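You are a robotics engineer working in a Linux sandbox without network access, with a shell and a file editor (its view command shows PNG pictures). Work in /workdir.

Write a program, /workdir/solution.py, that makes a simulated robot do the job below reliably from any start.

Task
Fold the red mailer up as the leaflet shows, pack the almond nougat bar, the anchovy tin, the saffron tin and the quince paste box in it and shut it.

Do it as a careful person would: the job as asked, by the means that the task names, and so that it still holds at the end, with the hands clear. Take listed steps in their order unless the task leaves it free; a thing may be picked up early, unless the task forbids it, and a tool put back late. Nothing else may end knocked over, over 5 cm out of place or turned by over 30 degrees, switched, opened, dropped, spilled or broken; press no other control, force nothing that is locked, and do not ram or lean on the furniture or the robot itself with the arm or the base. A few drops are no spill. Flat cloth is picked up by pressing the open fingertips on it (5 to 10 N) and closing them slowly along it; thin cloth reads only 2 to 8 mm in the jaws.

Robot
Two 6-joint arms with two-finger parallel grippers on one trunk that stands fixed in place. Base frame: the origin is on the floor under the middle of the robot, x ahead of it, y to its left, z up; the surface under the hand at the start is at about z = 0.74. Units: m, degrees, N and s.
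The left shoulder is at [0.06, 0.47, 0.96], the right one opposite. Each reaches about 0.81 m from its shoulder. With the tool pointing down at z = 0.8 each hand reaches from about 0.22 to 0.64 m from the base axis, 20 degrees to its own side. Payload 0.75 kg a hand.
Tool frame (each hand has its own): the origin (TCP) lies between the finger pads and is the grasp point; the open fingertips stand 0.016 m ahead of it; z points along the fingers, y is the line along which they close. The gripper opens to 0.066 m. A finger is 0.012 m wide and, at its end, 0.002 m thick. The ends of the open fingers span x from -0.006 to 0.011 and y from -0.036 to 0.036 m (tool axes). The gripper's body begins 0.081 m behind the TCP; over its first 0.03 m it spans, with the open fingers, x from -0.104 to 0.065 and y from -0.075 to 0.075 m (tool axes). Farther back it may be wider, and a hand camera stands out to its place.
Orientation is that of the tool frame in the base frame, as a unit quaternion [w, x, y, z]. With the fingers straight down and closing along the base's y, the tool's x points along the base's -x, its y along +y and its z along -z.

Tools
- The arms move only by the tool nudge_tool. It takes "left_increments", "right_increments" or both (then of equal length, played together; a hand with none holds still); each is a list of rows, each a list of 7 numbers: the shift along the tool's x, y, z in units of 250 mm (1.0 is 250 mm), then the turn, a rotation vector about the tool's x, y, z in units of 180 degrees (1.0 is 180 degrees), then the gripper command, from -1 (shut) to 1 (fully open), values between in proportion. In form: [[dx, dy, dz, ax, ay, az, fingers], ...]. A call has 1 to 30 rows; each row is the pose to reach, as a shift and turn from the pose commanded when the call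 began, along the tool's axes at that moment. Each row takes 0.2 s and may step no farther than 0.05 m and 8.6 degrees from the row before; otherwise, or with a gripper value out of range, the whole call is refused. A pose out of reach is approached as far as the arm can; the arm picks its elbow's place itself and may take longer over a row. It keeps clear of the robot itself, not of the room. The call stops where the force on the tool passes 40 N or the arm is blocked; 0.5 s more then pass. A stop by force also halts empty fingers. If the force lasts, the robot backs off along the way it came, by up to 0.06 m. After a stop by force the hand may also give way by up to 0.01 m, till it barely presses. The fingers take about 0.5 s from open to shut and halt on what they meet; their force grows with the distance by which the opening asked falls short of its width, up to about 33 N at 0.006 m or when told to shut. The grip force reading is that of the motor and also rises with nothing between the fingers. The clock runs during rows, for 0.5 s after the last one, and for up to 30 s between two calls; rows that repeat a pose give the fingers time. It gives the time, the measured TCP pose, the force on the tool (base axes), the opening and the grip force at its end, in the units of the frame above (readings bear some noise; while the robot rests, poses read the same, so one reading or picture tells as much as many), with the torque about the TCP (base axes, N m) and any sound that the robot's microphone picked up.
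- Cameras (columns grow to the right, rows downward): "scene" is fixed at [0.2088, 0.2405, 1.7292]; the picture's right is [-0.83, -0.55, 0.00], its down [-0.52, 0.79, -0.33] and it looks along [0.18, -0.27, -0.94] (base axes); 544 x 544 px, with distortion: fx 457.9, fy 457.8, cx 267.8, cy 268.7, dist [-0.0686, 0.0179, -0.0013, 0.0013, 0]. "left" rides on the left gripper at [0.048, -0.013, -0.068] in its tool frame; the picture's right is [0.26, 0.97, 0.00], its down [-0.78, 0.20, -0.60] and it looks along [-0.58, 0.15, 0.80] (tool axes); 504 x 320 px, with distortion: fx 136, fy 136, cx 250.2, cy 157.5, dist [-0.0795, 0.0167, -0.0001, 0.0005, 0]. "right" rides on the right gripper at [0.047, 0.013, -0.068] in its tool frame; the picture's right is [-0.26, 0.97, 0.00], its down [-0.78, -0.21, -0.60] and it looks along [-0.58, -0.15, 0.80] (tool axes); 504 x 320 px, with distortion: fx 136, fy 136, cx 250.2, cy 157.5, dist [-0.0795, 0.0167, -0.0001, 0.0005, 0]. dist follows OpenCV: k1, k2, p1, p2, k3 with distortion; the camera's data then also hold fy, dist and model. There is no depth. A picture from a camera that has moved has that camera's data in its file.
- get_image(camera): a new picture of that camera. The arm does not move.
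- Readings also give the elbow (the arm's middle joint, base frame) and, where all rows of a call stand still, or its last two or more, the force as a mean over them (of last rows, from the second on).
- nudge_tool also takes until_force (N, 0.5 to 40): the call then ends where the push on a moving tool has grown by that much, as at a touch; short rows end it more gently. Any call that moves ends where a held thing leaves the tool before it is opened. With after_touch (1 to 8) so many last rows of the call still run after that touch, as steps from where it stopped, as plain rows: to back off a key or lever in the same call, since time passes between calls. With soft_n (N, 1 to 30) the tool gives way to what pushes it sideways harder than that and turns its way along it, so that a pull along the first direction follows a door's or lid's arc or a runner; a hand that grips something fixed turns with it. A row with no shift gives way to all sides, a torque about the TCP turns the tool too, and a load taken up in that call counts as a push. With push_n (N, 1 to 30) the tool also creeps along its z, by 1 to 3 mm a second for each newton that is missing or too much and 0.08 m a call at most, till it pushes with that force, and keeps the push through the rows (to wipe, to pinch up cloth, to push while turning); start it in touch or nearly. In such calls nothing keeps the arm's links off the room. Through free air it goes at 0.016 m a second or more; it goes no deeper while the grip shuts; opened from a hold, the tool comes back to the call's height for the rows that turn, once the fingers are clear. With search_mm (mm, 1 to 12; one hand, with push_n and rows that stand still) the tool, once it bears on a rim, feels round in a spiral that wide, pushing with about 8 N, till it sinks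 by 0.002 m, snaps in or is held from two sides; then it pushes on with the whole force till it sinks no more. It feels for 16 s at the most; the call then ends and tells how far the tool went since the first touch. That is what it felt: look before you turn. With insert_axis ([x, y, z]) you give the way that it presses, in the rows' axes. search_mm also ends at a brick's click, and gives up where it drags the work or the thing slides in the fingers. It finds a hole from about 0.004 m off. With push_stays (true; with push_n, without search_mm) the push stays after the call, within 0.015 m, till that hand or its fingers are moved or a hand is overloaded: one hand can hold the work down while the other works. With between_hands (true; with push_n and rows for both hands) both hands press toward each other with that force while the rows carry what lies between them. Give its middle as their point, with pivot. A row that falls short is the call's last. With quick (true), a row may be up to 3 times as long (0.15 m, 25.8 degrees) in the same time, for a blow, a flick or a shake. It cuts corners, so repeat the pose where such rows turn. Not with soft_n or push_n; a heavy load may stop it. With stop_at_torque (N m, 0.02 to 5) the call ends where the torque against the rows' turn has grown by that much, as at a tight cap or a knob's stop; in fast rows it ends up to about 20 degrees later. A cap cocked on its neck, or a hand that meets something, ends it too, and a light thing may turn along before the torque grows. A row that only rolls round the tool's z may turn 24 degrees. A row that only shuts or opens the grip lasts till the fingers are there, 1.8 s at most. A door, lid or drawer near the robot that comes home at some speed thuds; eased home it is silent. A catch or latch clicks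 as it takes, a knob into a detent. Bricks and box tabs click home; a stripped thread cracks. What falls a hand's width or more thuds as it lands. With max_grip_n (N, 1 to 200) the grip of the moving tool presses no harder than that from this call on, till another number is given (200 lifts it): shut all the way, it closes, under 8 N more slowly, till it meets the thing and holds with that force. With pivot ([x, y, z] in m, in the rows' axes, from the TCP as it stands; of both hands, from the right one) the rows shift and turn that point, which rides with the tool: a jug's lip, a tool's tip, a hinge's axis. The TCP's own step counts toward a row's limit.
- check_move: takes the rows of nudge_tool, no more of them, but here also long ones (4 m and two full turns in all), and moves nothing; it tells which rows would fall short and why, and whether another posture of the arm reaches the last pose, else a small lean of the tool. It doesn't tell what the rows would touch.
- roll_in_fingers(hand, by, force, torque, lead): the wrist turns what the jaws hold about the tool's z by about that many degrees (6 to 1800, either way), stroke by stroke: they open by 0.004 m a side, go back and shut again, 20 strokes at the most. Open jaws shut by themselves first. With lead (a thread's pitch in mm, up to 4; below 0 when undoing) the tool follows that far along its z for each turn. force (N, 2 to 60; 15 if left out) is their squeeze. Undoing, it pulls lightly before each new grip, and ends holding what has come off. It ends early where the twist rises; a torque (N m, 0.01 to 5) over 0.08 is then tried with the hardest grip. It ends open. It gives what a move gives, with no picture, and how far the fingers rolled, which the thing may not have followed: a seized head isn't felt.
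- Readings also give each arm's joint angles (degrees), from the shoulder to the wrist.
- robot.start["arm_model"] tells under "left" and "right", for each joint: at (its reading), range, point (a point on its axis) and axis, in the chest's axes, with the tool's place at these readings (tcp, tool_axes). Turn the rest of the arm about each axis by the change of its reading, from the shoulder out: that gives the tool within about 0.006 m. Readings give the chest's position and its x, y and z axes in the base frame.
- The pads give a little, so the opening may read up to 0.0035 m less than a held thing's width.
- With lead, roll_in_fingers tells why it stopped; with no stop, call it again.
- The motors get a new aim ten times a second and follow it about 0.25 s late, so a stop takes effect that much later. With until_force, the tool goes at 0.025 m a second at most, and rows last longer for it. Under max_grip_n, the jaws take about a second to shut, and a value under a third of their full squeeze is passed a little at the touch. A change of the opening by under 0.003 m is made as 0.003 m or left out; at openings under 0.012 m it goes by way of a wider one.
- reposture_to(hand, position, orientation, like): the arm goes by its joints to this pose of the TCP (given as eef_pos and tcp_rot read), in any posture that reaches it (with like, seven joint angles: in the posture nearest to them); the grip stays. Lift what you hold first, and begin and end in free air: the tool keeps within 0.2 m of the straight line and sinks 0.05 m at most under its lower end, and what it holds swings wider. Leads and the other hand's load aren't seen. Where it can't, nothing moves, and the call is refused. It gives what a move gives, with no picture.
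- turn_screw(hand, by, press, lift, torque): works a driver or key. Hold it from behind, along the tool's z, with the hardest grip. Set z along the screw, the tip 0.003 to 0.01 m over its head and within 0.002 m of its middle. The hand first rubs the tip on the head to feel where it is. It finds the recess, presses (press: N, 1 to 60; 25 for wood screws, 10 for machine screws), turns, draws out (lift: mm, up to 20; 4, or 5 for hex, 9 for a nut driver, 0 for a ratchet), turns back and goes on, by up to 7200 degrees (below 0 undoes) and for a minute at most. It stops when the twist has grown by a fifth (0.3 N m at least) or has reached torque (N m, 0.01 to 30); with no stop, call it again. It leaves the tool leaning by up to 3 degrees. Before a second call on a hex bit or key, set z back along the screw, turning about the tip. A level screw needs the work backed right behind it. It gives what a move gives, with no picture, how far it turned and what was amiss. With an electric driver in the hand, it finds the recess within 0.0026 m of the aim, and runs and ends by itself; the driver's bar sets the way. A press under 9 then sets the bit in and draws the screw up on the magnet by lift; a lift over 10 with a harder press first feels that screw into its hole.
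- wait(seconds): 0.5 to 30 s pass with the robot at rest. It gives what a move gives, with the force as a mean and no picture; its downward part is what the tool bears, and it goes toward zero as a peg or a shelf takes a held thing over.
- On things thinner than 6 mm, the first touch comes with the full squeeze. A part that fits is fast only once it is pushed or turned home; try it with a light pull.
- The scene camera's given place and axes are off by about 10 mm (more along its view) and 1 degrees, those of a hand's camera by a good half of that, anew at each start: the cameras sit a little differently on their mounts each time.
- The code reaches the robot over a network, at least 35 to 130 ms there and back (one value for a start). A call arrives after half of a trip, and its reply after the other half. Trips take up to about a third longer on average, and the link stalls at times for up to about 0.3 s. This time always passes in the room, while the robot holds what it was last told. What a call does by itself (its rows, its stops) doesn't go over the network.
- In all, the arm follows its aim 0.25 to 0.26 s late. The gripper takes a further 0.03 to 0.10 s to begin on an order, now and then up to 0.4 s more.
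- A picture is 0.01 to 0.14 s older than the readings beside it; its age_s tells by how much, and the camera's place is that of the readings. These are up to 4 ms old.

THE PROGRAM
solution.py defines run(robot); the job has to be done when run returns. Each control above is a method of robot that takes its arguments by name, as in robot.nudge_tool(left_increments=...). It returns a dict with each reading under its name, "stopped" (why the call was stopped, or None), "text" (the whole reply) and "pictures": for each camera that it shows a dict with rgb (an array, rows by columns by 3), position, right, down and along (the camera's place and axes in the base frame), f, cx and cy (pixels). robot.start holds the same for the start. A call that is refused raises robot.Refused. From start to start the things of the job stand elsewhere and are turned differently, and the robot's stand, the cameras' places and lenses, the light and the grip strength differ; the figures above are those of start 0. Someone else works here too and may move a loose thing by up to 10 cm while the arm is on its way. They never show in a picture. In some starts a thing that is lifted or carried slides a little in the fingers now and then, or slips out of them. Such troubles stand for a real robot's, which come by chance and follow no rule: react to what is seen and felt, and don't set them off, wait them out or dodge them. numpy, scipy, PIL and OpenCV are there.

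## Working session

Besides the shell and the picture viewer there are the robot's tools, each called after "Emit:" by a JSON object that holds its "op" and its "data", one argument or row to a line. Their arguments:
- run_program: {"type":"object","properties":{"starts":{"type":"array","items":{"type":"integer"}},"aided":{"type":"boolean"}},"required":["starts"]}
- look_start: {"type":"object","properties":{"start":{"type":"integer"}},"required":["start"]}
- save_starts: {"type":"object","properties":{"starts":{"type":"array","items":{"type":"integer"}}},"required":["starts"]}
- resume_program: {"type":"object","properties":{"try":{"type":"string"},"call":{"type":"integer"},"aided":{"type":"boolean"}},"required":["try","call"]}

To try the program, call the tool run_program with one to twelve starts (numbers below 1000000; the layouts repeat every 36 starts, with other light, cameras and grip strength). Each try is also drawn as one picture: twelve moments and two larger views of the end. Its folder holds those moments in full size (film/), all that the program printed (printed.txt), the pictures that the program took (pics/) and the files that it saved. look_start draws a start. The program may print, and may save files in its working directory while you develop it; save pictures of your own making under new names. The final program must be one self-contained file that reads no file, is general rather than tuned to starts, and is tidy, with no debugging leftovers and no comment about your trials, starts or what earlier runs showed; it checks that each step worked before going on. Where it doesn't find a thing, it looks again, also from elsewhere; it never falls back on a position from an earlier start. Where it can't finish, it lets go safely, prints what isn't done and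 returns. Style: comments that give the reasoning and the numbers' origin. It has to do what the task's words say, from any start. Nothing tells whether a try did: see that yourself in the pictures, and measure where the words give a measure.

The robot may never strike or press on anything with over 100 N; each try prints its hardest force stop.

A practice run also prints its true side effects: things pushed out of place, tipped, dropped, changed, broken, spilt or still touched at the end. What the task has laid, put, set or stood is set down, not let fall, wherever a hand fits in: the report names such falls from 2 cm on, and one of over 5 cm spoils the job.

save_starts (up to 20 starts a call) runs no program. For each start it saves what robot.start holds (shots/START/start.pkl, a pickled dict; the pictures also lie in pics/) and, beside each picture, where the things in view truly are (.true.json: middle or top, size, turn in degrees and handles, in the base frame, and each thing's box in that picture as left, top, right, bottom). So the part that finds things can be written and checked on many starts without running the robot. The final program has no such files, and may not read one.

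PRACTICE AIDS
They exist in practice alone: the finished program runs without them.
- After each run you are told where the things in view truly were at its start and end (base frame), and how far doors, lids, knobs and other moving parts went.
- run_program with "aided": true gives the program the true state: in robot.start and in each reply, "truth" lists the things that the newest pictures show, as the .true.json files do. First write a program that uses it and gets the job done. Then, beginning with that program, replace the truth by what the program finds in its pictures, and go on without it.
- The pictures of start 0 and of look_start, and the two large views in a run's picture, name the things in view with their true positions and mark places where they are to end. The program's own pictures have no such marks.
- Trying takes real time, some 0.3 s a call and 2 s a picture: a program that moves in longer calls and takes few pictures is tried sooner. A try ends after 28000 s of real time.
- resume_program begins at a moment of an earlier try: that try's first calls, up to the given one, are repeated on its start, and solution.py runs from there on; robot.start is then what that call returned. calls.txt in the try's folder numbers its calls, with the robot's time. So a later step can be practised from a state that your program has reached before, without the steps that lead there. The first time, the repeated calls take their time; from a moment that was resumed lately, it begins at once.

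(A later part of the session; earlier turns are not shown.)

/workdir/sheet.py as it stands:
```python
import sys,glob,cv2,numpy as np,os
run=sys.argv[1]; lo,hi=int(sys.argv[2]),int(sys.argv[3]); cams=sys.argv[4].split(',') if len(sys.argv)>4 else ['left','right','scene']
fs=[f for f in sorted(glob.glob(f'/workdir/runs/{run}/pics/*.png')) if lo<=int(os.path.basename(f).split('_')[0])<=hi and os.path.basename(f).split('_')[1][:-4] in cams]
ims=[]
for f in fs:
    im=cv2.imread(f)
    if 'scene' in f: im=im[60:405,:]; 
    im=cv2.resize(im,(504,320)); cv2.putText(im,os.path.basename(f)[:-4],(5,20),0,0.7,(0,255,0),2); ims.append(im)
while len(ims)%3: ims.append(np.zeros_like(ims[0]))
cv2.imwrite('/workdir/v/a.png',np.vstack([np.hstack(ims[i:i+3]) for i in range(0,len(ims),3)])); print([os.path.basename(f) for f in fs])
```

View /workdir/runs/061_start276/film.png

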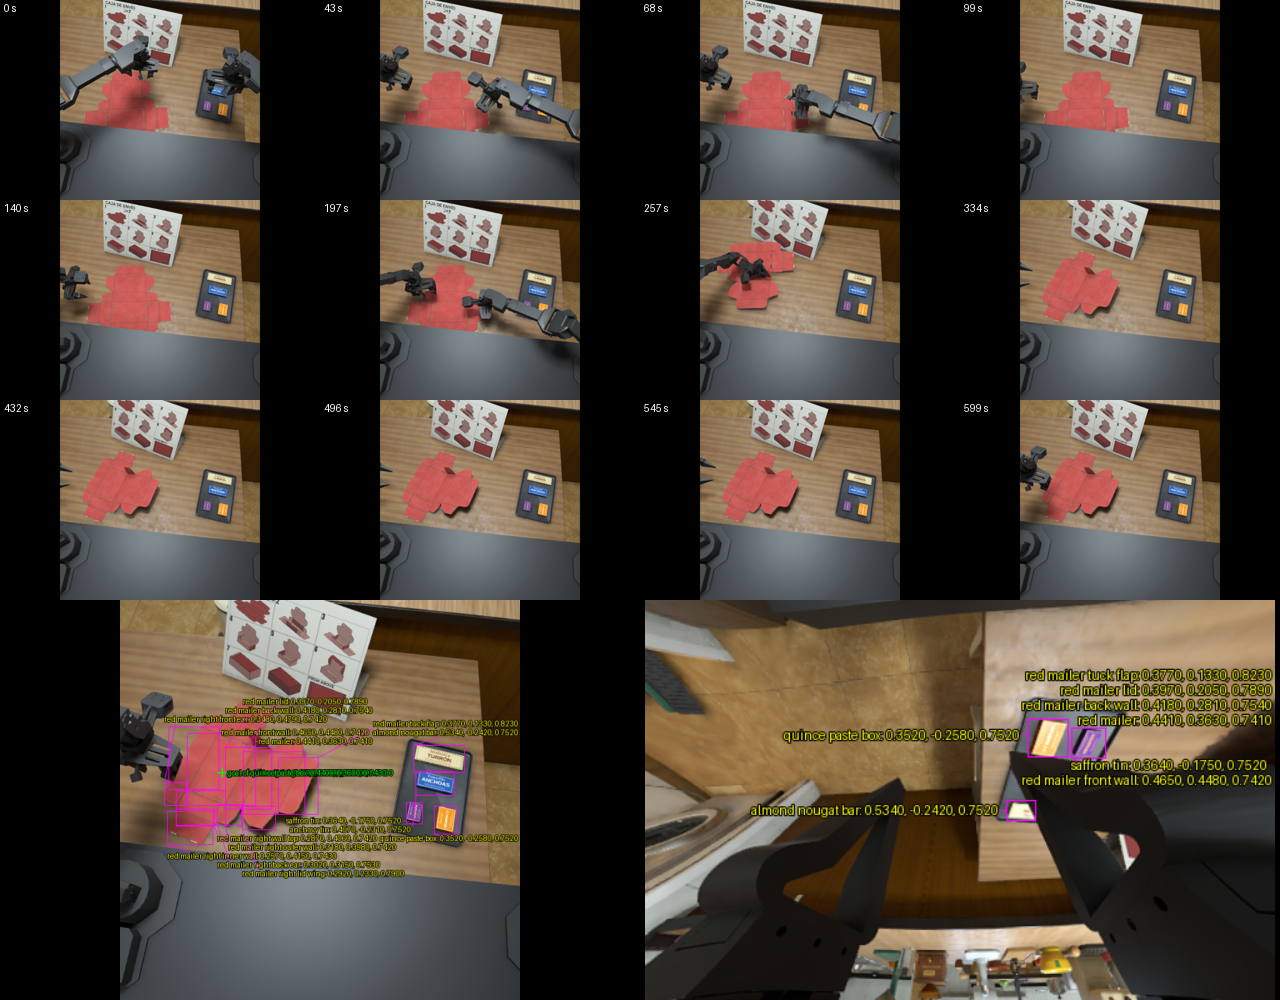

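```bash
cd /workdir && cat p/60_watch.py && cat p/30_move.py
```

```text
class Watcher(Mover):
    """Keeps track of the mailer, and learns the arms' and cameras' errors from pictures of it."""

    def __init__(self, robot):
        super().__init__(robot)
        self.mailer = None
        self.fixed = set()      # the creases that locked tabs hold at known angles
        self.outcomes = []      # the angles that the move under way can leave, whether it works or not
        self.agreement = 0.0    # the share of the model's edges that the last pictures showed
        self.scene = None       # place and axes of the scene camera, once fitted
        self.tries = 1          # how often the present step has been begun

    def view(self, arm=None):
        """A new picture from a hand, or from the scene camera."""
        name = arm.name if arm else "scene"
        view = View(self.robot.get_image(camera=name)["pictures"][name])
        if arm:
            view.eye, view.R = arm.camera(arm.joints(self.reply))
            view.mask_fingers(*self.where(arm), self.reply[name + "_grip_width"])
        elif self.scene:
            view.eye, view.R = self.scene
            view.free[view.strength < 0.2] = 0      # the arms; the wood has 0.3 or more
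        view.spread = (0.0007, 0.003) if arm else (0.001, 0.002)
        return view

    def park(self, *arms):
        """Hands high and to their own sides, where they hide little."""
        places = {arm: vec(0.30, np.sign(arm.shoulder[1]) * 0.42, 1.0) for arm in arms}
        self.travel({arm: (p, arm.natural(p, 0), 1) for arm, p in places.items()})

    def find_blank(self, views):
        """Rough place of the flat blank: slide its shape over the red seen on the table's plane."""
        cell = 0.005
        xs, ys = np.arange(0, 0.85, cell), np.arange(-0.5, 0.75, cell)
        plane = np.stack([*np.meshgrid(xs, ys, indexing="ij"), np.full((len(xs), len(ys)), TABLE)], -1)
        votes = np.zeros(plane.shape[:2], np.float32)
        for view in views:
            pixels = view.project(plane)
            seen = view.inside(pixels) & ((plane - view.eye) @ view.R[:, 2] > 0.05)
            votes += seen * (1 - view.sample(view.dark, pixels)) * (view.sample(view.red, pixels) - 0.3)
        span = np.arange(-60, 61) * cell
        around = np.stack([*np.meshgrid(span, span, indexing="ij"), np.zeros((121, 121))], -1)
        best = 0, None
        for yaw in range(-45, 46, 3):
            shape = (panel_at(around @ about(Z, yaw)) >= 0).astype(np.float32)
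            with_margin = shape * 2 - cv2.dilate(shape, np.ones((9, 9)))    # red just outside it counts against
            score = cv2.filter2D(votes, -1, with_margin, borderType=cv2.BORDER_CONSTANT)
            i, j = np.unravel_index(score.argmax(), score.shape)
            best = max(best, (score[i, j] / shape.sum(), Mailer(xs[i], ys[j], yaw)), key=lambda pair: pair[0])
        return best[1] if best[0] > 0.2 else None

    def calibrate(self):
        """Picture the flat blank from varied postures, and fit each arm's errors to what is seen."""
        # Each shot: place over the blank (m), and the tool's tilt, roll and lean (degrees).
        shots = {
            self.left: [(-0.02, 0, 0.20, 0, -40, 0), (-0.02, 0.10, 0.12, 10, 0, 20), (0, -0.08, 0.12, 20, -70, 0),
                        (0, 0, 0.14, 10, -90, -30), (0.03, 0.16, 0.10, -10, 10, -35), (0.06, 0.08, 0.11, -20, 90, 0),
                        (0.04, 0.10, 0.10, 0, 130, 25), (0, 0, 0.07, 0, 0, 0)],
            self.right: [(0, -0.20, 0.20, 15, 0, 0), (0, -0.22, 0.12, 15, -120, 0), (0.03, -0.20, 0.10, 10, -40, 25),
                         (0.04, -0.25, 0.15, 5, 20, -25), (0.04, -0.16, 0.12, 20, 80, 0), (0, -0.14, 0.13, 25, 150, 0),
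                         (0, -0.10, 0.08, 20, 0, 0)]}
        seen = []
        for arm, poses in shots.items():
            for x, y, z, tilt, roll, lean in poses:
                p = vec(max(self.mailer.place[0] + x, 0.3), self.mailer.place[1] + y, TABLE + z)
                self.travel({arm: (*self.reachable(arm, p, tilt, roll, lean), 1)})
                view = self.view(arm)
                rough = sum(shot[0] is arm for shot in seen) < 3
                view.spread = (0.02, 0.06) if rough else (0.008, 0.025)
                reaches = (22, 15) * rough + (12, 9, 5, 3, 2, 2)
                shown, met, information = fit(self.mailer, [view], (0, 0, 0), {}, reaches)
                if met.sum() > max(80, 0.45 * shown.sum()):
                    spread = np.linalg.inv(information[3:, 3:]) + np.diag([0.0005 ** 2] * 3 + [0.0015 ** 2] * 3)
                    seen.append((arm, arm.joints(self.reply), view, np.linalg.cholesky(np.linalg.inv(spread)).T))
                    # A shot that the others don't bear out has matched the wrong edges.
                    while (misfits := self.fit_errors(seen)).max() > 4 and len(seen) > 1:
                        del seen[misfits.argmax()]
            self.park(arm)
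        return all(sum(shot[0] is arm for shot in seen) >= 5 for arm in shots)

    def fit_errors(self, seen):
        """Fit the arms' errors and the blank's place to the camera poses found.

        Returns each shot's misfit, which is about 1 for a good one."""
        arms, middle = (self.left, self.right), self.mailer.point(0, 0, 0)
        # Joints read up to some degrees wrong, and the cameras sit up to a centimetre off.
        of_arm = np.repeat([0.02, 0.04, 0.002, 0.005, 0.008, 0.012], [3, 3, 3, 2, 3, 3])
        spreads = np.r_[0.02, 0.02, 0.05, of_arm, of_arm]

        def moved(view, x):
            turn = rotation(Z * x[2])
            return middle + vec(*x[:2], 0) + turn @ (view.eye - middle), turn @ view.R

        def misses(x):
            parts = [x / spreads]
            for arm, q, view, weights in seen:
                (eye, R), (true_eye, true_R) = arm.camera(q, x[3:].reshape(2, -1)[arms.index(arm)]), moved(view, x)
                parts.append(weights @ np.r_[eye - true_eye, rotvec(R @ true_R.T)])
            return np.concatenate(parts)

        x = np.r_[0, 0, 0, self.left.errors, self.right.errors]
        for _ in range(2):
            miss = misses(x)
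            J = np.column_stack([misses(x + step) - miss for step in np.eye(len(x)) * 1e-4]) / 1e-4
            x = x - np.linalg.lstsq(J, miss, rcond=None)[0]
        misfits = np.mean(misses(x)[len(x):].reshape(-1, 6) ** 2, axis=1)
        self.left.errors, self.right.errors = x[3:].reshape(2, -1)
        self.mailer.place += vec(*x[:2], np.degrees(x[2]))
        for _, _, view, _ in seen:
            view.eye, view.R = moved(view, x)
        return misfits

    @staticmethod
    def reachable(arm, p, tilt, roll=0.0, lean=0.0):
        """A pose to look from: at p with the natural orientation, but tilted further or nearer if it has to be."""
        for nearer in np.arange(0, 0.2, 0.02):
            at = p + unit((arm.shoulder - p) * vec(1, 1, 0)) * nearer
            for more in range(0, 41, 4):
                R = arm.natural(at, tilt + more, roll, lean)
                if arm.within_reach(at - Z * 0.01, R) and arm.within_reach(at, R):
                    return at, R
        raise Failed(f"the {arm.name} hand can't reach {p.round(3)}")

    def settle_in(self):
        """Find the blank and calibrate on it; again if it has been moved meanwhile."""
        views = [View(self.robot.start["pictures"][name]) for name in ("scene", "left", "right")]
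        for _ in range(3):
            self.mailer = self.find_blank(views)
            self.park(*([self.right] if self.mailer else [self.left, self.right]))
            if self.mailer and self.calibrate():
                # The scene camera's pose is fitted to its pictures from before and after.
                # The two agree unless the blank has moved.
                pair = views[0], self.view()
                for view in pair:
                    view.spread = 0.012, 0.018
                    fit(self.mailer, [view], (0, 0, 0), {}, (14, 8, 5, 3, 2, 2))
                if np.abs(np.subtract(*(view.project(self.mailer.corners()) for view in pair))).mean() < 1.5:
                    self.scene = view.eye, view.R
                    return
            self.left.errors, self.right.errors = np.zeros((2, 17))
            views = [self.view(), self.view(self.left), self.view(self.right)]
        raise Failed("the flat mailer wasn't found")

    def expect(self, *outcomes):
        """Note the angles that a move can leave: first if it works, then if it doesn't."""
        self.outcomes = outcomes

    def look(self, arms, folds=None, moved=0.005, anywhere=False):
        """Update the mailer from new pictures (None among `arms` is the scene camera).

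        `folds` and `moved` tell how far creases (degrees) and the place (m) may be from the model's.
        Unless the pictures bear the model out, the move's other outcomes are tried too, and with
        `anywhere`, so are other places."""
        views = [self.view(arm) for arm in arms]
        loose = {name: 3 for name, angle in self.mailer.folds.items() if abs(angle) > 3}
        spreads = {name: spread for name, spread in {**loose, **(folds or {})}.items() if name not in self.fixed}

        def explained(mailer, moved):
            fits = [Fit(mailer, views, spreads, moved)]
            # Seen from above, a lid that stands ajar has most of a shut one's edges, so it is always in doubt.
            panels = {name for state in self.outcomes for name in state if "rim" not in name}
            if any(name == "lid" or fits[0].support[name] < 0.6 for name in panels):
                fits += [Fit(other, views, spreads, moved) for state in self.outcomes
                         if (other := mailer.copy(**state)).folds != mailer.folds]
            return max(fits, key=lambda one: one.score)

        best = explained(self.mailer, moved)
        if anywhere and best.agreement < 0.55:
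            best = max(best, explained(search_around(self.mailer, views), 0.015), key=lambda one: one.score)
        self.agreement = best.agreement
        # Before a further try the mailer has been surveyed, so a poor match is then likelier due to a hand in the way.
        if best.agreement < (0.35 if self.tries == 1 else 0.25) and not anywhere:
            raise Failed("the mailer isn't where it was")
        self.mailer = best.mailer
        if best.agreement > 0.5:
            self.expect()


class Mover:
    """Moves the hands through true poses, making up for the errors of the readings and for
    the joints' friction."""

    def __init__(self, robot):
        self.robot, self.reply = robot, robot.start
        self.left, self.right = Arm(robot.start, "left"), Arm(robot.start, "right")
        self.heard = ""         # the sounds picked up so far
        self.carrying = None    # the hand that has an item in it, and that item

    def where(self, arm):
        """True TCP pose, from the last readings."""
        return arm.pose(arm.joints(self.reply))

    def take_over(self, arm, q):
        """Have the robot go by its joints to these angles, which also makes the commanded pose known."""
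        p, R = arm.chain(arm.command(q, 0))[:2]
        self.reply = self.robot.reposture_to(hand=arm.name, position=[float(v) for v in p], orientation=to_quat(R),
                                             like=[float(v) for v in np.insert(np.degrees(q), 2, 0)])
        arm.aim, arm.way, arm.commanded, arm.in_step = q, np.zeros(6), (p, R), True

    def go(self, arm, path, step=0.04, turn=7.5, hold=1, **options):
        """Play way points (position, orientation, fingers; None keeps what was).

        A row is `step` m and `turn` degrees at most; the last one is repeated `hold` times."""
        (p, R), fingers, q, way, rows = arm.pose(arm.aim), arm.fingers, arm.aim, arm.way, []
        for point in path:
            to, turned, fingers = (old if new is None else new for old, new in zip((p, R, fingers), point))
            swing = rotvec(R.T @ turned)
            count = int(np.ceil(max(0.5, np.linalg.norm(to - p) / step, np.degrees(np.linalg.norm(swing)) / turn)))
            for part in np.arange(1, count + 1) / count:
                new = arm.reach(p + (to - p) * part, R @ rotation(swing * part), q)
                if new is None:
                    raise Failed(f"the {arm.name} hand can't reach {to.round(3)}")
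                way = np.clip(way + (new - q) / np.radians(0.08), -1, 1)
                # With the wrist nearly straight, a small turn of the tool is a large one of the forearm.
                pieces = 1 + int(np.abs(new - q).max() / np.radians(12))
                rows += [(arm.command(q + (new - q) * (i + 1) / pieces, way), fingers) for i in range(pieces)]
                q = new
            p, R = to, turned
        arm.aim, arm.way = q, way
        self.play({arm: rows + rows[-1:] * hold}, **options)

    def travel(self, goals, flipped=False):
        """Turn the joints evenly to a pose for each hand: for long ways through free air."""
        ends = {}
        for arm, (p, R, fingers) in goals.items():
            q = arm.posture(p, R, flipped)
            if q is None:
                raise Failed(f"the {arm.name} hand can't reach {p.round(3)}")
            if q[4] * arm.aim[4] < 0:
                self.turn_wrist_over(arm, q)
            ends[arm] = q, arm.fingers if fingers is None else fingers
        self.swing(ends)
        for arm in goals:
            if not arm.in_step:
                with suppress(self.robot.Refused):
                    self.take_over(arm, arm.aim)

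    def turn_wrist_over(self, arm, q):
        """Rows can't lead through a straight wrist, so that is left to the robot."""
        try:
            self.take_over(arm, q)
        except self.robot.Refused:
            # It refuses where the tool would swing wide. So the wrist is all but straightened first, high up.
            high = lambda q: vec(q[0], -0.3, 1.9, q[3], 0.2 * np.sign(q[4]), q[5])
            self.swing({arm: (high(arm.aim), arm.fingers)})
            self.take_over(arm, high(q))

    def swing(self, ends):
        """Turn the joints evenly to these angles; each hand also has a command for its fingers."""
        per_row = np.radians(vec(5, 5, 6, 7, 7, 7.5))
        count = 1 + int(max((np.abs(q - arm.aim) / per_row).max() for arm, (q, _) in ends.items()))
        rows = {}
        for arm, (q, fingers) in ends.items():
            arm.way = np.clip(arm.way + (q - arm.aim) / np.radians(0.08), -1, 1)
            rows[arm] = [(arm.command(arm.aim + (q - arm.aim) * min(1, i / count), arm.way), fingers)
                         for i in range(1, count + 2)]
            arm.aim = q
        self.play(rows)

    def play(self, rows, **options):
        """Send rows of (joint command, fingers) in as many calls as nudge_tool's limits ask for."""
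        poses = {arm: [(*arm.chain(q)[:2], fingers) for q, fingers in part] for arm, part in rows.items()}
        while any(poses.values()):
            poses = self.split_up(poses)
            # A row's turn is a rotation vector from the call's start, so it has to stay under 180 degrees.
            count = min(30, *map(len, poses.values()))
            while any(np.trace(arm.commanded[1].T @ R) < -0.85 for arm in poses for _, R, _ in poses[arm][:count]):
                count -= 1
            increments = {}
            for arm in poses:
                p0, R0 = arm.commanded
                increments[arm.name + "_increments"] = [
                    [float(v) for v in (*R0.T @ (p - p0) / 0.25, *rotvec(R0.T @ R) / np.pi, fingers)]
                    for p, R, fingers in poses[arm][:count]]
                arm.commanded, arm.fingers = poses[arm][count - 1][:2], poses[arm][count - 1][2]
            self.reply = self.robot.nudge_tool(**increments, **options)
            self.heard += self.reply.get("heard", "")
            stopped = self.reply["stopped"] or ""
            if stopped or "out of reach" in self.reply["text"]:
                # The robot now holds the poses at which it stopped. The readings give those only to within
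                # 2 degrees, which would make a centimetre farther on.
                for arm in (self.left, self.right) if stopped else poses:
                    arm.commanded, arm.in_step = arm.read(self.reply), False
                # Card that slides on between the fingers is reported as lost, too. That is no reason to stop.
                row = re.search(r"row (\d+)", stopped)
                if not row or "left the tool" not in stopped or self.carrying:
                    for arm in rows:
                        arm.aim, arm.way = arm.joints(self.reply), np.zeros(6)
                    raise Failed(stopped or "a pose was out of reach")
                count = min(max(1, min(int(row[1]), count) - 1), max(map(len, poses.values())) - 1)
                # A hand that was pressing has to take that up again.
                length = max(map(len, poses.values()))
                for arm in {self.left, self.right} - set(poses):
                    poses[arm] = [(*arm.chain(arm.command(arm.aim, arm.way))[:2], arm.fingers)] * length
            poses = {arm: part[count:] for arm, part in poses.items()}

    @staticmethod
    def split_up(poses):
        """Put in further rows where a step is longer than the 0.05 m and 8.6 degrees allowed."""
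        out, last = {arm: [] for arm in poses}, {arm: arm.commanded for arm in poses}
        for row in zip(*poses.values()):
            new = dict(zip(poses, row))
            swing = {arm: rotvec(last[arm][1].T @ new[arm][1]) for arm in poses}
            count = 1 + int(max(max(np.linalg.norm(new[arm][0] - last[arm][0]) / 0.049,
                                    np.degrees(np.linalg.norm(swing[arm])) / 8.5) for arm in poses))
            for arm in poses:
                p, R = last[arm][:2]
                out[arm] += [(p + (new[arm][0] - p) * part, R @ rotation(swing[arm] * part), new[arm][2])
                             for part in np.arange(1, count + 1) / count]
            last = new
        return out
```

```bash
cd /workdir && cat tr.sh; ./tr.sh 059 1029 40 135 | cut -c1-260; python3 - <<'E'
import cv2,numpy as np,glob
fs=['runs/060_start1029/film/03_152s.png','runs/060_start1029/film/04_255s.png','runs/060_start1029/film/05_417s.png','runs/059_start1029/film/03_217s.png']+sorted(glob.glob('runs/061_start276/film/0[56]*'))
ims=[cv2.resize(cv2.imread(f),(520,520)) for f in fs]
for im,f in zip(ims,fs): cv2.putText(im,f[5:],(5,20),0,0.6,(0,255,0),2)
cv2.imwrite('v/a.png',np.vstack([np.hstack(ims[:3]),np.hstack(ims[3:])]))
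E
```

```text
#!/bin/bash
# tr.sh RUN START [FROM [TO]]: compact trace
f=$(ls -d /workdir/runs/$1*start$2)/dev.txt
grep -v "NOTE.*stops so far': '[^']*'}$" $f | grep -v "NOTE.*stopped in row\|^snap\|left the tool" | sed 's/the force on the tool passed its limit//; s/(the reading.*//; s/; the commanded pose.*//; s/stopped in //; s/ box / /; s/z \[0.744, 0.76[01]*\] tilt 0//' | awk -v a=${3:-0} -v b=${4:-99999} '{ if (match($0,/[#>][0-9]+/)) n=substr($0,RSTART+1,RLENGTH-1)+0; if (n>=a && n<=b) print }' | cut -c1-170
  #43 tray 0.93 at 0.331 -0.228 108 err 2 8 0 z [0.74, 0.753] tilt 0
  #43 almond 0.75 at 0.299 -0.140 20 err 1 3 2 
  #43 anchovy 0.73 at 0.323 -0.214 20 err 0 3 2 
  #43 quince 0.90 at 0.397 -0.297 108 err 3 2 0 
  #43 saffron 0.81 at 0.317 -0.323 108 err 3 3 0 
#43 raise_wall back t=93
 >43 drag [0.3, 0.181, 2.0] 
  #46 drag 0.290 0.141 -13 err -1 1 1 ag 0.86 
  #55 survey 0.292 0.170 -13 err -0 3 0 ag 0.86 
 >55 drag [0.3, 0.181, 2.0] 
  #58 drag 0.292 0.170 -13 err -2 1 0 ag 0.84 
  #67 survey 0.302 0.178 -13 err -0 3 1 ag 0.88 
 >67 drag [0.3, 0.181, 2.0] 
  #70 drag 0.302 0.178 -13 err -1 1 1 ag 0.84 
  #79 survey 0.302 0.180 -13 err -0 2 1 ag 0.91 
  #83 hold_down 0.302 0.180 -13 err -2 1 1 ag 0.92 
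 >85 lift_ear back 
  #88 peel 0.302 0.180 -13 err 2 2 1 ag 0.78 
  #97 lift_ear 0.300 0.179 -12 err 2 1 0 ag 0.80 LBE 28/27
 >97 fold_wall back [0.42, 0.181, -17.0] 
  #115 survey 0.428 0.176 -16 err -4 2 1 ag 0.90 back 87/87, LBE 4/4
#115 raise_wall front t=267
  #119 hold_down 0.428 0.176 -16 err -2 3 1 ag 0.91 RBE -11/-14
 >121 lift_ear front 
  #125 peel 0.428 0.176 -16 err -1 4 1 ag 0.69 
  #134 lift_ear 0.426 0.176 -15 err -1 4 1 ag 0.77 LFE 27/25
 >134 fold_wall front [0.398, 0.181, -7.0] 
```

View /workdir/v/a.png

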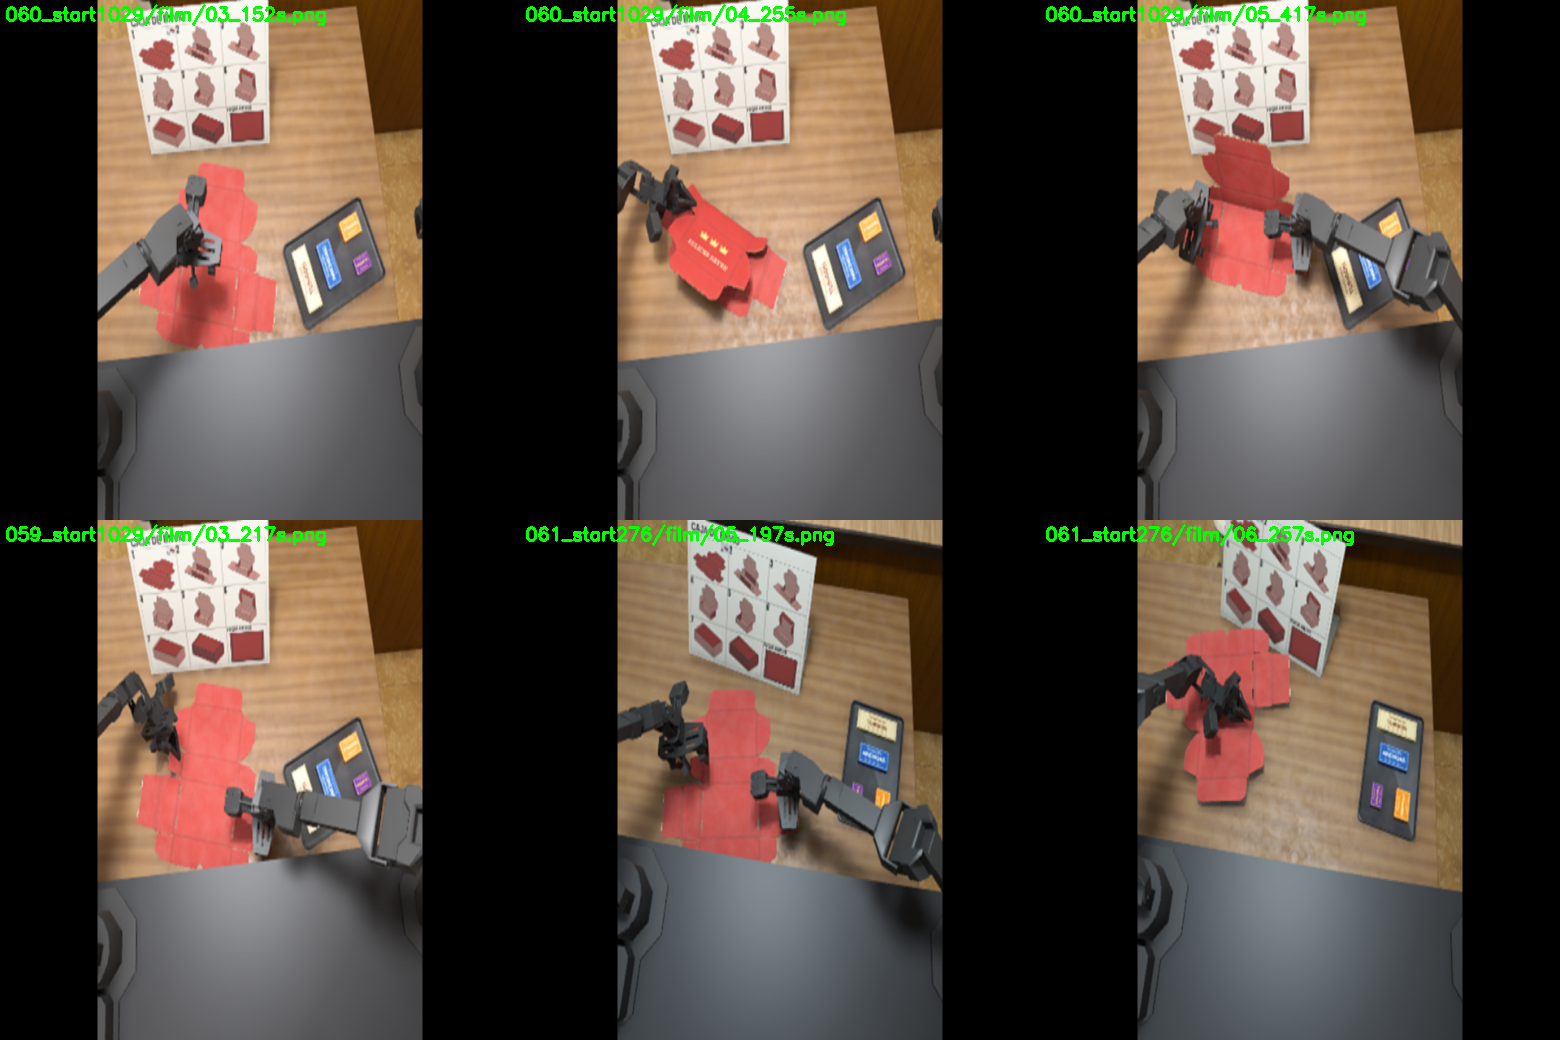

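```bash
cd /workdir && for d in runs/05[4569]_start*; do f=$d/dev.txt; [ -f $f ] || continue; echo -n "$(basename $d) "; awk '/raise_wall front/{exit} />[0-9]+ drag/{printf "D%s ", $0; getline; printf "from %s %s %s ", $3,$4,$5; getline; printf "-> %s %s %s | ", $3,$4,$5} /fold_wall back/{printf "FOLD %s %s %s ", $4,$5,$6; w=1; next} w&&/survey/{printf "=> %s %s %s %s %s %s", $3,$4,$5,$12,$13,$14; w=0}' $f | sed 's/D >[0-9]* drag//g' | cut -c1-330; echo; done | grep -v '^$'
```

```text
054_start144 FOLD [0.42, 0.17, -17.0] => box 0.423 0.170 0.92 back 87/88,
054_start146 FOLD [0.42, 0.17, -17.0] => box 0.421 0.166 0.92 back 87/87,
054_start151  [0.3, 0.17, 2.0]  from box 0.253 0.152 -> box 0.293 0.159 | FOLD [0.42, 0.17, -17.0] => box 0.429 0.161 0.94 back 86/87,
054_start154 FOLD [0.42, 0.254, -17.0] => box 0.420 0.249 0.92 back 88/89,
054_start156  [0.3, 0.17, 2.0]  from box 0.252 0.150 -> box 0.288 0.155 | FOLD [0.42, 0.17, -17.0] => box 0.424 0.173 0.88 back 87/87,
054_start157 FOLD [0.42, 0.214, -17.0] => box 0.420 0.218 0.81 back 88/89,
054_start159 FOLD [0.42, 0.17, -17.0] => box 0.415 0.171 0.89 back 88/89,
054_start162 FOLD [0.42, 0.296, -17.0] => box 0.430 0.301 0.91 back 88/88,
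054_start169  [0.3, 0.17, 2.0]  from box 0.262 0.141 -> box 0.292 0.153 | FOLD [0.42, 0.17, -17.0] => box 0.433 0.167 0.93 back 88/88,
054_start171  [0.3, 0.17, 2.0]  from box 0.251 0.144 -> box 0.280 0.159 |  [0.3, 0.17, 2.0]  from box 0.280 0.159 -> box 0.286 0.162 | FOLD [0.42, 0.17, -17.0] => box 0.421 0.180 0.88 back 86/86,
054_start173  [0.302, 0.298, 2.0]  from box 0.297 0.303 -> box 0.297 0.304 |  [0.302, 0.298, 2.0]  from box 0.297 0.304 -> box 0.302 0.305 |  [0.302, 0.298, 2.0]  from box 0.302 0.305 -> box 0.303 0.305 | FOLD [0.42, 0.27, -17.0] => box 0.416 0.285 0.92 back 87/88,
054_start175 FOLD [0.42, 0.26, -17.0] => box 0.418 0.252 0.82 back 88/89,
055_start183 FOLD [0.42, 0.17, -17.0] => box 0.427 0.161 0.90 back 88/89,
055_start184 FOLD [0.42, 0.192, -17.0] => box 0.427 0.197 0.91 back 87/88,
055_start185 FOLD [0.42, 0.17, -17.0] => box 0.424 0.181 0.88 back 87/88,
055_start186 FOLD [0.42, 0.279, -17.0] => box 0.420 0.272 0.90 back 88/88,
055_start188 FOLD [0.42, 0.178, -17.0] => box 0.417 0.180 0.93 back 87/87,
055_start194  [0.302, 0.17, 2.0]  from box 0.292 0.162 -> box 0.288 0.177 |  [0.302, 0.17, 2.0]  from box 0.288 0.177 -> box 0.286 0.181 |  [0.302, 0.17, 2.0]  from box 0.286 0.181 -> box 0.292 0.178 | FOLD [0.42, 0.17, -17.0] => box 0.418 0.182 0.89 back 86/87,
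055_start196 FOLD [0.42, 0.17, -17.0] => box 0.437 0.167 0.92 back 87/87,
055_start201  [0.3, 0.175, 2.0]  from box 0.290 0.141 -> box 0.291 0.165 |  [0.3, 0.175, 2.0]  from box 0.291 0.165 -> box 0.294 0.174 |  [0.3, 0.175, 2.0]  from box 0.294 0.174 -> box 0.298 0.174 | FOLD [0.42, 0.175, -17.0] => box 0.427 0.173 0.93 back 86/87,
055_start204  [0.3, 0.247, 2.0]  from box 0.247 0.242 -> box 0.285 0.233 |  [0.3, 0.247, 2.0]  from box 0.285 0.233 -> box 0.287 0.233 |  [0.3, 0.247, 2.0]  from box 0.287 0.233 -> box 0.288 0.233 | FOLD [0.42, 0.17, -17.0] => box 0.424 0.172 0.92 back 86/87,
055_start210 FOLD [0.42, 0.209, -17.0] => box 0.422 0.204 0.92 back 87/87,
055_start212 FOLD [0.42, 0.17, -17.0] => box 0.423 0.168 0.77 back 88/89,
055_start215 FOLD [0.42, 0.197, -17.0] => box 0.420 0.196 0.87 back 87/88,
056_start217 FOLD [0.42, 0.17, -17.0] => box 0.423 0.162 0.92 back 86/86,
056_start225 FOLD [0.42, 0.17, -17.0] => box 0.421 0.172 0.91 back 88/89,
056_start227 FOLD [0.42, 0.17, -17.0] => box 0.423 0.166 0.95 back 88/88,
056_start233 FOLD [0.42, 0.17, -17.0] => box 0.417 0.167 0.93 back 87/87,
056_start235 FOLD [0.42, 0.17, -17.0] => box 0.421 0.170 0.90 back 88/89,
056_start236 
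056_start238 FOLD [0.42, 0.206, -17.0] => box 0.417 0.210 0.93 back 84/85,
056_start239 FOLD [0.42, 0.17, -17.0] => box 0.408 0.172 0.93 back 82/83,
056_start242 FOLD [0.42, 0.17, -17.0] => box 0.416 0.170 0.92 back 87/88,
056_start244 FOLD [0.42, 0.17, -17.0] => box 0.414 0.175 0.82 back 88/88,
056_start247 FOLD [0.42, 0.26, -17.0] => box 0.417 0.258 0.85 back 88/89,
056_start249 FOLD [0.42, 0.198, -17.0] => box 0.426 0.196 0.95 back 86/87,
059_start1002 FOLD [0.42, 0.214, -17.0] => box 0.421 0.211 0.85 back 89/89,
059_start1003 FOLD [0.42, 0.26, -17.0] => box 0.422 0.252 0.93 back 87/88,
059_start1011 FOLD [0.42, 0.17, -17.0] => box 0.427 0.168 0.93 back 87/87,
059_start1017 FOLD [0.42, 0.17, -17.0] => box 0.424 0.173 0.89 back 87/88,
059_start1021 FOLD [0.42, 0.214, -17.0] => box 0.424 0.214 0.87 back 88/90,
059_start1023 FOLD [0.42, 0.17, -17.0] => box 0.416 0.169 0.93 back 85/85,
059_start1026 FOLD [0.42, 0.296, -17.0] => box 0.434 0.291 0.92 back 86/86,
059_start1028 FOLD [0.42, 0.17, -17.0] => box 0.430 0.165 0.90 back 88/89,
059_start1029  [0.3, 0.181, 2.0]  from box 0.290 0.141 -> box 0.292 0.170 |  [0.3, 0.181, 2.0]  from box 0.292 0.170 -> box 0.302 0.178 |  [0.3, 0.181, 2.0]  from box 0.302 0.178 -> box 0.302 0.180 | FOLD [0.42, 0.181, -17.0] => box 0.428 0.176 0.90 back 87/87,
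059_start235 FOLD [0.42, 0.17, -17.0] => box 0.425 0.169 0.87 back 89/89,
059_start236 FOLD [0.42, 0.17, -17.0] => box 0.421 0.177 0.88 back 88/88,
059_start249 FOLD [0.42, 0.202, -17.0] => box 0.426 0.198 0.94 back 86/87,
```

```bash
cd /workdir && cat src/a2.py; cat p/40_mailer.py | sed -n 1,158p
```

```text
import glob,pickle,os,sys,time,json
exec(''.join(open(f).read() for f in sorted(glob.glob('/workdir/p/*.py'))))
np.set_printoptions(precision=2, suppress=True, linewidth=170)
def LOG(run):
    if run=='.': run=sorted(os.listdir('/workdir/runs'))[-1]
    if not os.path.isdir('/workdir/runs/'+run): run=[r for r in sorted(os.listdir('/workdir/runs')) if r.startswith(run.split('_')[0]) and ('_' not in run or r.endswith('start'+run.split('_')[1]))][0]
    L=pickle.load(open(f'/workdir/runs/{run}/log.pkl','rb'))
    for e in L: e['run']=run
    return L
def PICS(e):
    if 'pics' in e: return e['pics']
    if e['at'] is None: return {}
    f=open(f"/workdir/runs/{e['run']}/pics.bin",'rb'); f.seek(e['at'])
    return {c:{**p,'rgb':cv2.imdecode(p['rgb'],1)} for c,p in pickle.load(f).items()}
def sv(n,im): cv2.imwrite(f'/workdir/v/{n}.png',np.ascontiguousarray(im[:,:,::-1]))
def grid(ims,n):
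    h=max(i.shape[0] for i in ims); w=max(i.shape[1] for i in ims)
    ims=[np.pad(i,((0,h-i.shape[0]),(0,w-i.shape[1]),(0,0))) for i in ims]
    while len(ims)%n: ims.append(ims[0]*0)
    return np.vstack([np.hstack(ims[i:i+n]) for i in range(0,len(ims),n)])
def overlay(v,m,k=1.5,txt=''):
    im=cv2.resize(v.rgb,None,fx=k,fy=k,interpolation=cv2.INTER_CUBIC)
    o,f,off,P,g=v.match(m,2)
    for u,ok in zip(v.project(P),f&(abs(off)<1.5)): cv2.circle(im,tuple(((u+.5)*k-.5).round().astype(int)),1,(0,255,0) if ok else (0,0,255),-1)
    cv2.putText(im,txt,(4,16),0,.55,(255,255,0),2); return im
exec(open('/workdir/src/dev3.py').read().split('def _snapping')[0])
def state(L,n):
    e=[x for x in L if x['n']<=n and x['state']][-1]; b=Job.__new__(Job); b.left,b.right=Arm.__new__(Arm),Arm.__new__(Arm); dev_load(b,pickle.loads(e['state']))
    b.reply=[x['r'] for x in L if x['n']<=n and 'left_eef_pos' in x['r']][-1]; return b
def views(L,*ns):
    out=[]
    for n in ns:
        e=[x for x in L if x['n']==n][0]; b=state(L,n); pics=PICS(e); c=list(pics)[0]
        class Rb:
            def get_image(s,camera): return dict(pictures=pics)
        b.robot=Rb(); out.append(b.view(getattr(b,c,None) if c!='scene' else None))
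    return out
def tfolds(L,n):
    T=[x for x in L if x['n']==n][0]['T']; m=T['red mailer']
    return Mailer(*m['centre'][:2],m['yaw']+90).copy(**{k:T['red mailer '+v]['now'] for k,v in TN.items() if 'red mailer '+v in T})
def fs(m): return f'{m.place.round(3).tolist()} '+', '.join(f'{short(k)} {v:.0f}' for k,v in m.folds.items() if abs(v)>1.5)
exec(open('/workdir/src/col.py').read())
def TT(n):
    T={}
    for c in('scene','left','right'):
        for t in json.load(open(f'/workdir/shots/{n}/pics/000_{c}.true.json'))['things']: T[t['name']]=t
    return T
INAMES=['almond nougat bar','anchovy tin','quince paste box','saffron tin']
def rect(c,yaw,a,b): 
    R=about(Z,yaw)[:2,:2]; return np.array([vec(*c[:2])+R@(vec(i*a,j*b)/2) for i,j in((1,1),(-1,1),(-1,-1),(1,-1))])
def draw(v,things,txt):
    im=(v.rgb*(0.6+0.4*v.free[...,None])).astype(np.uint8)
    for t in things:
        for s in t.outline()[0]: cv2.polylines(im,[(v.project(s+Z*t.size[2])*16).round().astype(np.int32)],False,(0,255,0),1,shift=4)
    cv2.putText(im,txt,(4,16),0,.55,(255,255,0),2); return im
def DS(path='/tmp/D.pkl'):
    D=pickle.load(open(path,'rb'))
    def mk(c,d): o=c.__new__(c); o.__dict__.update(d); return o
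    for d in D: d['views']=[mk(View,v) for v in d['views']]; d['truth']=mk(Mailer,d['truth']); d['nominal']=mk(Mailer,d['nominal'])
    return D


# ---------------------------------------------------------------- the mailer's shape
# Mailer axes: origin under the middle of its floor, x toward the lid, y left, z up.
# Outlines and creases are in mm, measured on the flat blank.

def mirrored(half):
    return half + [(x, -y) for x, y in half[::-1]]


def blank():
    """name: (parent, a point of the crease, direction from the crease into the panel, outline)"""
    panels = {
        "floor": (None, (0, 0), (1, 0), mirrored([(-59, 94.9), (-59, 98.3), (59, 98.3), (59, 94.9)])),
        "front": ("floor", (-59, 0), (-1, 0), mirrored([(-106.5, 3), (-109, 7.5), (-113, 10), (-116.2, 10.5),
                                                        (-116.2, 94.9), (-59, 94.9)])),
        "back": ("floor", (59, 0), (1, 0), mirrored([(59, 94.9), (116.2, 94.9), (117, 87.1)])),
        "lid": ("back", (117, 0), (1, 0), mirrored([(117, 87.1), (231, 87.1), (231.6, 81.7)])),
        "tuck": ("lid", (231.6, 0), (1, 0), mirrored([(231.6, 81.7), (265, 81.7), (272, 80.3), (277.5, 76.5),
                                                      (281.4, 70.6), (282.8, 63.7)])),
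    }
    ear = [(61, 94.9), (61, 146), (65, 149.7), (97.8, 149.7), (111, 126), (114, 94.9)]
    wing = [(119, 87.1), (124.5, 102.5), (135.3, 115.7), (150.5, 127), (167.4, 135.8), (207, 135.8), (223, 87.1)]
    for side, s in (("left", 1), ("right", -1)):
        for name, parent, crease, outline in (
                ("front ear", "front", 94.9, [(-x, y) for x, y in ear]),
                ("back ear", "back", 94.9, ear),
                ("wing", "lid", 87.1, wing),
                ("outer", "floor", 98.3, [(-59, 98.3), (-59, 156.3), (59, 156.3), (59, 98.3)]),
                ("rim", side + " outer", 156.3, [(-55.5, 156.3), (-55.3, 163), (55.3, 163), (55.5, 156.3)]),
                ("inner", side + " rim", 163, [(-55.3, 163), (-53.6, 218.7), (53.6, 218.7), (55.3, 163)])):
            panels[f"{side} {name}"] = parent, (0, s * crease), (0, s), [(x, s * y) for x, y in outline]
    return panels


PANELS = blank()
NAMES = list(PANELS)
GRID, GRID_ORIGIN = 0.25, vec(-125, -230)   # mm: cell and corner of the map of the blank


def panel_map():
    """Which panel (its number + 1) lies at each cell of the flat blank."""
    cells = np.zeros((1680, 1840), np.uint8)
    fill = lambda outline, value: cv2.fillPoly(
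        cells, [np.round((np.array(outline) - GRID_ORIGIN)[:, ::-1] / GRID * 16).astype(np.int32)], value, shift=4)
    for i, name in enumerate(NAMES):
        fill(PANELS[name][3], i + 1)
    for sx in (1, -1):
        for sy in (1, -1):      # the slots that the tabs click into
            fill([(sx * x, sy * y) for x, y in ((18.5, 88.9), (18.5, 93.7), (43, 93.7), (43, 88.9))], 0)
    return cells


PANEL_MAP = panel_map()


def panel_at(flat):
    cell = np.round((flat[..., :2] / MM - GRID_ORIGIN) / GRID).clip(0, vec(*PANEL_MAP.shape) - 1).astype(int)
    return PANEL_MAP[cell[..., 0], cell[..., 1]].astype(int) - 1


def edge_samples():
    """Points every 4 mm along the panels' outlines, their directions, and their panels."""
    points, directions, owners = [], [], []
    for i, name in enumerate(NAMES):
        outline = np.array([(x, y, 0) for x, y in PANELS[name][3]]) * MM
        for a, b in zip(outline, np.roll(outline, -1, 0)):
            count = int(np.linalg.norm(b - a) / (4 * MM))
            for part in (np.arange(count) + 0.5) / max(count, 1):
                point = a + (b - a) * part
                beside = panel_at(point + np.outer([1, -1], np.cross(unit(b - a), Z)) * 0.6 * MM)
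                if beside.max() == i or beside.min() < 0:   # a crease is sampled once only
                    points.append(point)
                    directions.append(unit(b - a))
                    owners.append(i)
    return np.array(points), np.array(directions), np.array(owners)


EDGE_POINTS, EDGE_DIRECTIONS, EDGE_OWNERS = edge_samples()
CORNERS = np.array([(x, y, 0) for name in NAMES for x, y in PANELS[name][3]]) * MM
CORNER_OWNERS = np.array([i for i, name in enumerate(NAMES) for _ in PANELS[name][3]])
CORNER_STARTS = np.flatnonzero(np.diff(CORNER_OWNERS, prepend=-1))


def carries(crease, panel):
    return panel is not None and (panel == crease or carries(crease, PANELS[panel][0]))


CARRIES = np.array([[carries(crease, panel) for crease in NAMES] for panel in NAMES])


def lit(up):
    """How light a face is whose normal has this upward part: light comes from above."""
    return np.clip(1.2 * up, 0, 1)


class Mailer:
    """Where the mailer lies and how far each crease is folded (degrees, 0 is flat)."""

    def __init__(self, x, y, yaw):
        self.place = vec(x, y, yaw)
        self.folds = dict.fromkeys(NAMES[1:], 0.0)

    def copy(self, **folds):
        other = Mailer(*self.place)
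        other.folds = {**self.folds, **folds}
        return other

    @property
    def axes(self):
        return about(Z, self.place[2])

    def point(self, x, y, z):
        """Base-frame position of a point given in mailer axes (mm)."""
        return vec(*self.place[:2], TABLE) + self.axes @ vec(x, y, z) * MM

    def frames(self):
        """For each panel: rotation and shift from the flat blank to the base frame, and its crease."""
        out = {"floor": (self.axes, self.point(0, 0, CARD / MM / 2), self.point(0, 0, 0), Z)}
        for name in NAMES[1:]:
            parent, on, into, _ = PANELS[name]
            R, t = out[parent][:2]
            on, axis = vec(*on, 0) * MM, vec(into[1], -into[0], 0)
            turned = R @ rotation(axis * np.radians(self.folds[name]))
            out[name] = turned, t + R @ on - turned @ on, t + R @ on, R @ axis
        return [np.array(part) for part in zip(*out.values())]

    def corners(self):
        turns, shifts = self.frames()[:2]
        return np.einsum("nij,nj->ni", turns[CORNER_OWNERS], CORNERS) + shifts[CORNER_OWNERS]

    def on_panel(self, name, flat, R):
        """Base-frame position and orientation of a pose given on the flat blank (mm)."""
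        turn, shift = (part[NAMES.index(name)] for part in self.frames()[:2])
        return turn @ vec(*flat) * MM + shift, turn @ R

    def touches(self, points, margin=0.004):
        """Whether any of the points is this near to a panel."""
        for i, (R, t) in enumerate(zip(*self.frames()[:2])):
            flat = (points - t) @ R
            if (panel_at(flat[np.abs(flat[:, 2]) < margin]) == i).any():
                return True
        return False

    def cast(self, eye, rays):
        """What rays meet: 1 for a red face, 0 for a brown cut edge or nothing; how light it is; and how far off."""
        red, light, depth = np.zeros(rays.shape[:-1]), np.ones(rays.shape[:-1]), np.full(rays.shape[:-1], np.inf)
        for i, (R, t) in enumerate(zip(*self.frames()[:2])):
            start, along = (eye - t) @ R, rays @ R
            slope = np.where(np.abs(along[..., 2]) < 1e-6, 1e-6, along[..., 2])
            fars = [(level * np.sign(start[2]) * CARD / 2 - start[2]) / slope for level in (-1, 0, 1)]
            panels = [panel_at(start + along * far[..., None]) for far in fars]
            # A ray that misses the near face but enters the board has met a crease or a cut edge.
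            for far, panel, slack in zip(fars, panels, (0, 0, 0.5 * MM)):
                hit = (panel == i) & (far > 0) & (far < depth + slack)
                red[hit], depth[hit] = panels[2][hit] >= 0, far[hit]
                light[hit] = np.where(red[hit], lit(R[2, 2] * np.sign(start[2])), 1)
        return red, light, depth
```

```bash
cd /workdir && ls runs/061_start273/pics | grep png | tail -32 | paste -sd' '; tail -75 runs/061_start273/calls.txt | sed 's/ s nudge_tool//' | paste -sd';'; ls runs/061_start272/pics | grep png | tail -50 | paste -sd' '; tail -75 runs/061_start272/calls.txt | sed 's/ s nudge_tool//' | paste -sd';'; tail -32 runs/061_start274/calls.txt | sed 's/ s nudge_tool//' | paste -sd';'; python3 sheet.py 061_start273 570 700
```

```text
424_left.png 425_scene.png 434_right.png 436_right.png 442_right.png 443_scene.png 449_right.png 455_right.png 457_right.png 463_right.png 464_scene.png 470_right.png 476_right.png 478_right.png 484_right.png 485_scene.png 491_right.png 497_right.png 499_right.png 505_right.png 506_scene.png 512_right.png 517_right.png 518_scene.png 534_left.png 535_scene.png 546_left.png 547_scene.png 558_left.png 559_scene.png 570_left.png 571_scene.png
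461 1046.8;462 1049.2;463 1050.5;464 1050.5 s get_image;465 1050.6 s get_image;466 1055.5;467 1056.5;468 1058.2;469 1059.8;470 1061.8;471 1061.9 s get_image;472 1064.2;473 1069.0;474 1070.6;475 1071.6;476 1071.7 s get_image;477 1071.8 s get_image;478 1074.3;479 1078.2;480 1081.6;481 1084.0;482 1088.8;483 1091.2;484 1092.4;485 1097.0;486 1101.5;487 1104.1;488 1105.5;489 1116.1 s wait;490 1118.5;491 1120.1;492 1122.7;493 1122.7 s get_image;494 1122.9 s get_image;495 1130.3;496 1132.7;497 1134.9;498 1136.9;499 1139.5;500 1140.9;501 1151.5 s wait;502 1153.9;503 1155.5;504 1158.1;505 1158.2 s get_image;506 1158.3 s get_image;507 1167.1;508 1169.5;509 1171.7;510 1173.7;511 1176.3;512 1177.7;513 1188.3 s wait;514 1190.7;515 1192.3;516 1195.1;517 1195.2 s get_image;518 1195.3 s get_image;519 1204.4;520 1206.8;521 1209.0;522 1211.1;523 1213.7;524 1215.3;525 1225.9 s wait;526 1228.2;527 1229.8;528 1232.4;529 1232.5 s get_image;530 1232.6 s get_image;531 1240.3;532 1242.9;533 1243.9;534 1244.9;535 1247.9
377_scene.png 381_left.png 387_left.png 388_scene.png 396_right.png 398_right.png 404_right.png 405_scene.png 411_right.png 417_right.png 419_right.png 425_right.png 426_scene.png 432_right.png 438_right.png 440_right.png 452_left.png 453_scene.png 455_right.png 457_right.png 459_right.png 465_right.png 467_right.png 473_left.png 474_scene.png 476_right.png 478_right.png 480_right.png 486_right.png 488_right.png 494_right.png 495_scene.png 501_right.png 507_right.png 509_right.png 515_right.png 516_scene.png 522_right.png 527_right.png 528_scene.png 544_left.png 545_scene.png 547_left.png 548_scene.png 562_left.png 563_scene.png 574_left.png 575_scene.png 586_left.png 587_scene.png
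478 1092.0;479 1093.6;480 1095.2;481 1097.2;482 1097.3 s get_image;483 1099.6;484 1104.3;485 1106.0;486 1107.0;487 1107.1 s get_image;488 1107.2 s get_image;489 1109.8;490 1113.7;491 1116.9;492 1119.3;493 1124.0;494 1126.4;495 1127.6;496 1132.2;497 1136.7;498 1139.3;499 1140.7;500 1151.3 s wait;501 1153.8;502 1155.4;503 1158.2;504 1158.3 s get_image;505 1158.4 s get_image;506 1165.9;507 1166.0 s get_image;508 1166.1 s get_image;509 1170.2;510 1172.6;511 1175.0;512 1178.9;513 1181.0;514 1184.0;515 1185.5;516 1188.1;517 1190.3;518 1191.3;519 1192.1 s reposture_to;520 1194.5;521 1195.4 s reposture_to;522 1195.5 s get_image;523 1195.6 s get_image;524 1208.2;525 1210.6;526 1212.8;527 1215.7;528 1218.6;529 1220.2;530 1230.8 s wait;531 1233.2;532 1234.8;533 1237.8;534 1238.0 s get_image;535 1238.1 s get_image;536 1246.2;537 1248.6;538 1250.9;539 1252.9;540 1255.7;541 1257.3;542 1267.9 s wait;543 1270.3;544 1272.1;545 1274.9;546 1275.0 s get_image;547 1275.1 s get_image;548 1282.2;549 1284.8;550 1285.8;551 1286.9;552 1289.9
418 973.3;419 974.9;420 976.9;421 977.0 s get_image;422 979.5;423 984.5;424 986.1;425 987.1;426 987.2 s get_image;427 987.4 s get_image;428 990.0;429 994.0;430 997.4;431 999.8;432 1004.7;433 1007.1;434 1008.3;435 1013.0;436 1017.4;437 1020.0;438 1021.5;439 1032.0 s wait;440 1034.3;441 1035.9;442 1038.3;443 1038.4 s get_image;444 1038.5 s get_image;445 1047.9;446 1050.5;447 1051.5;448 1052.5;449 1055.7
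['570_left.png', '571_scene.png']
```

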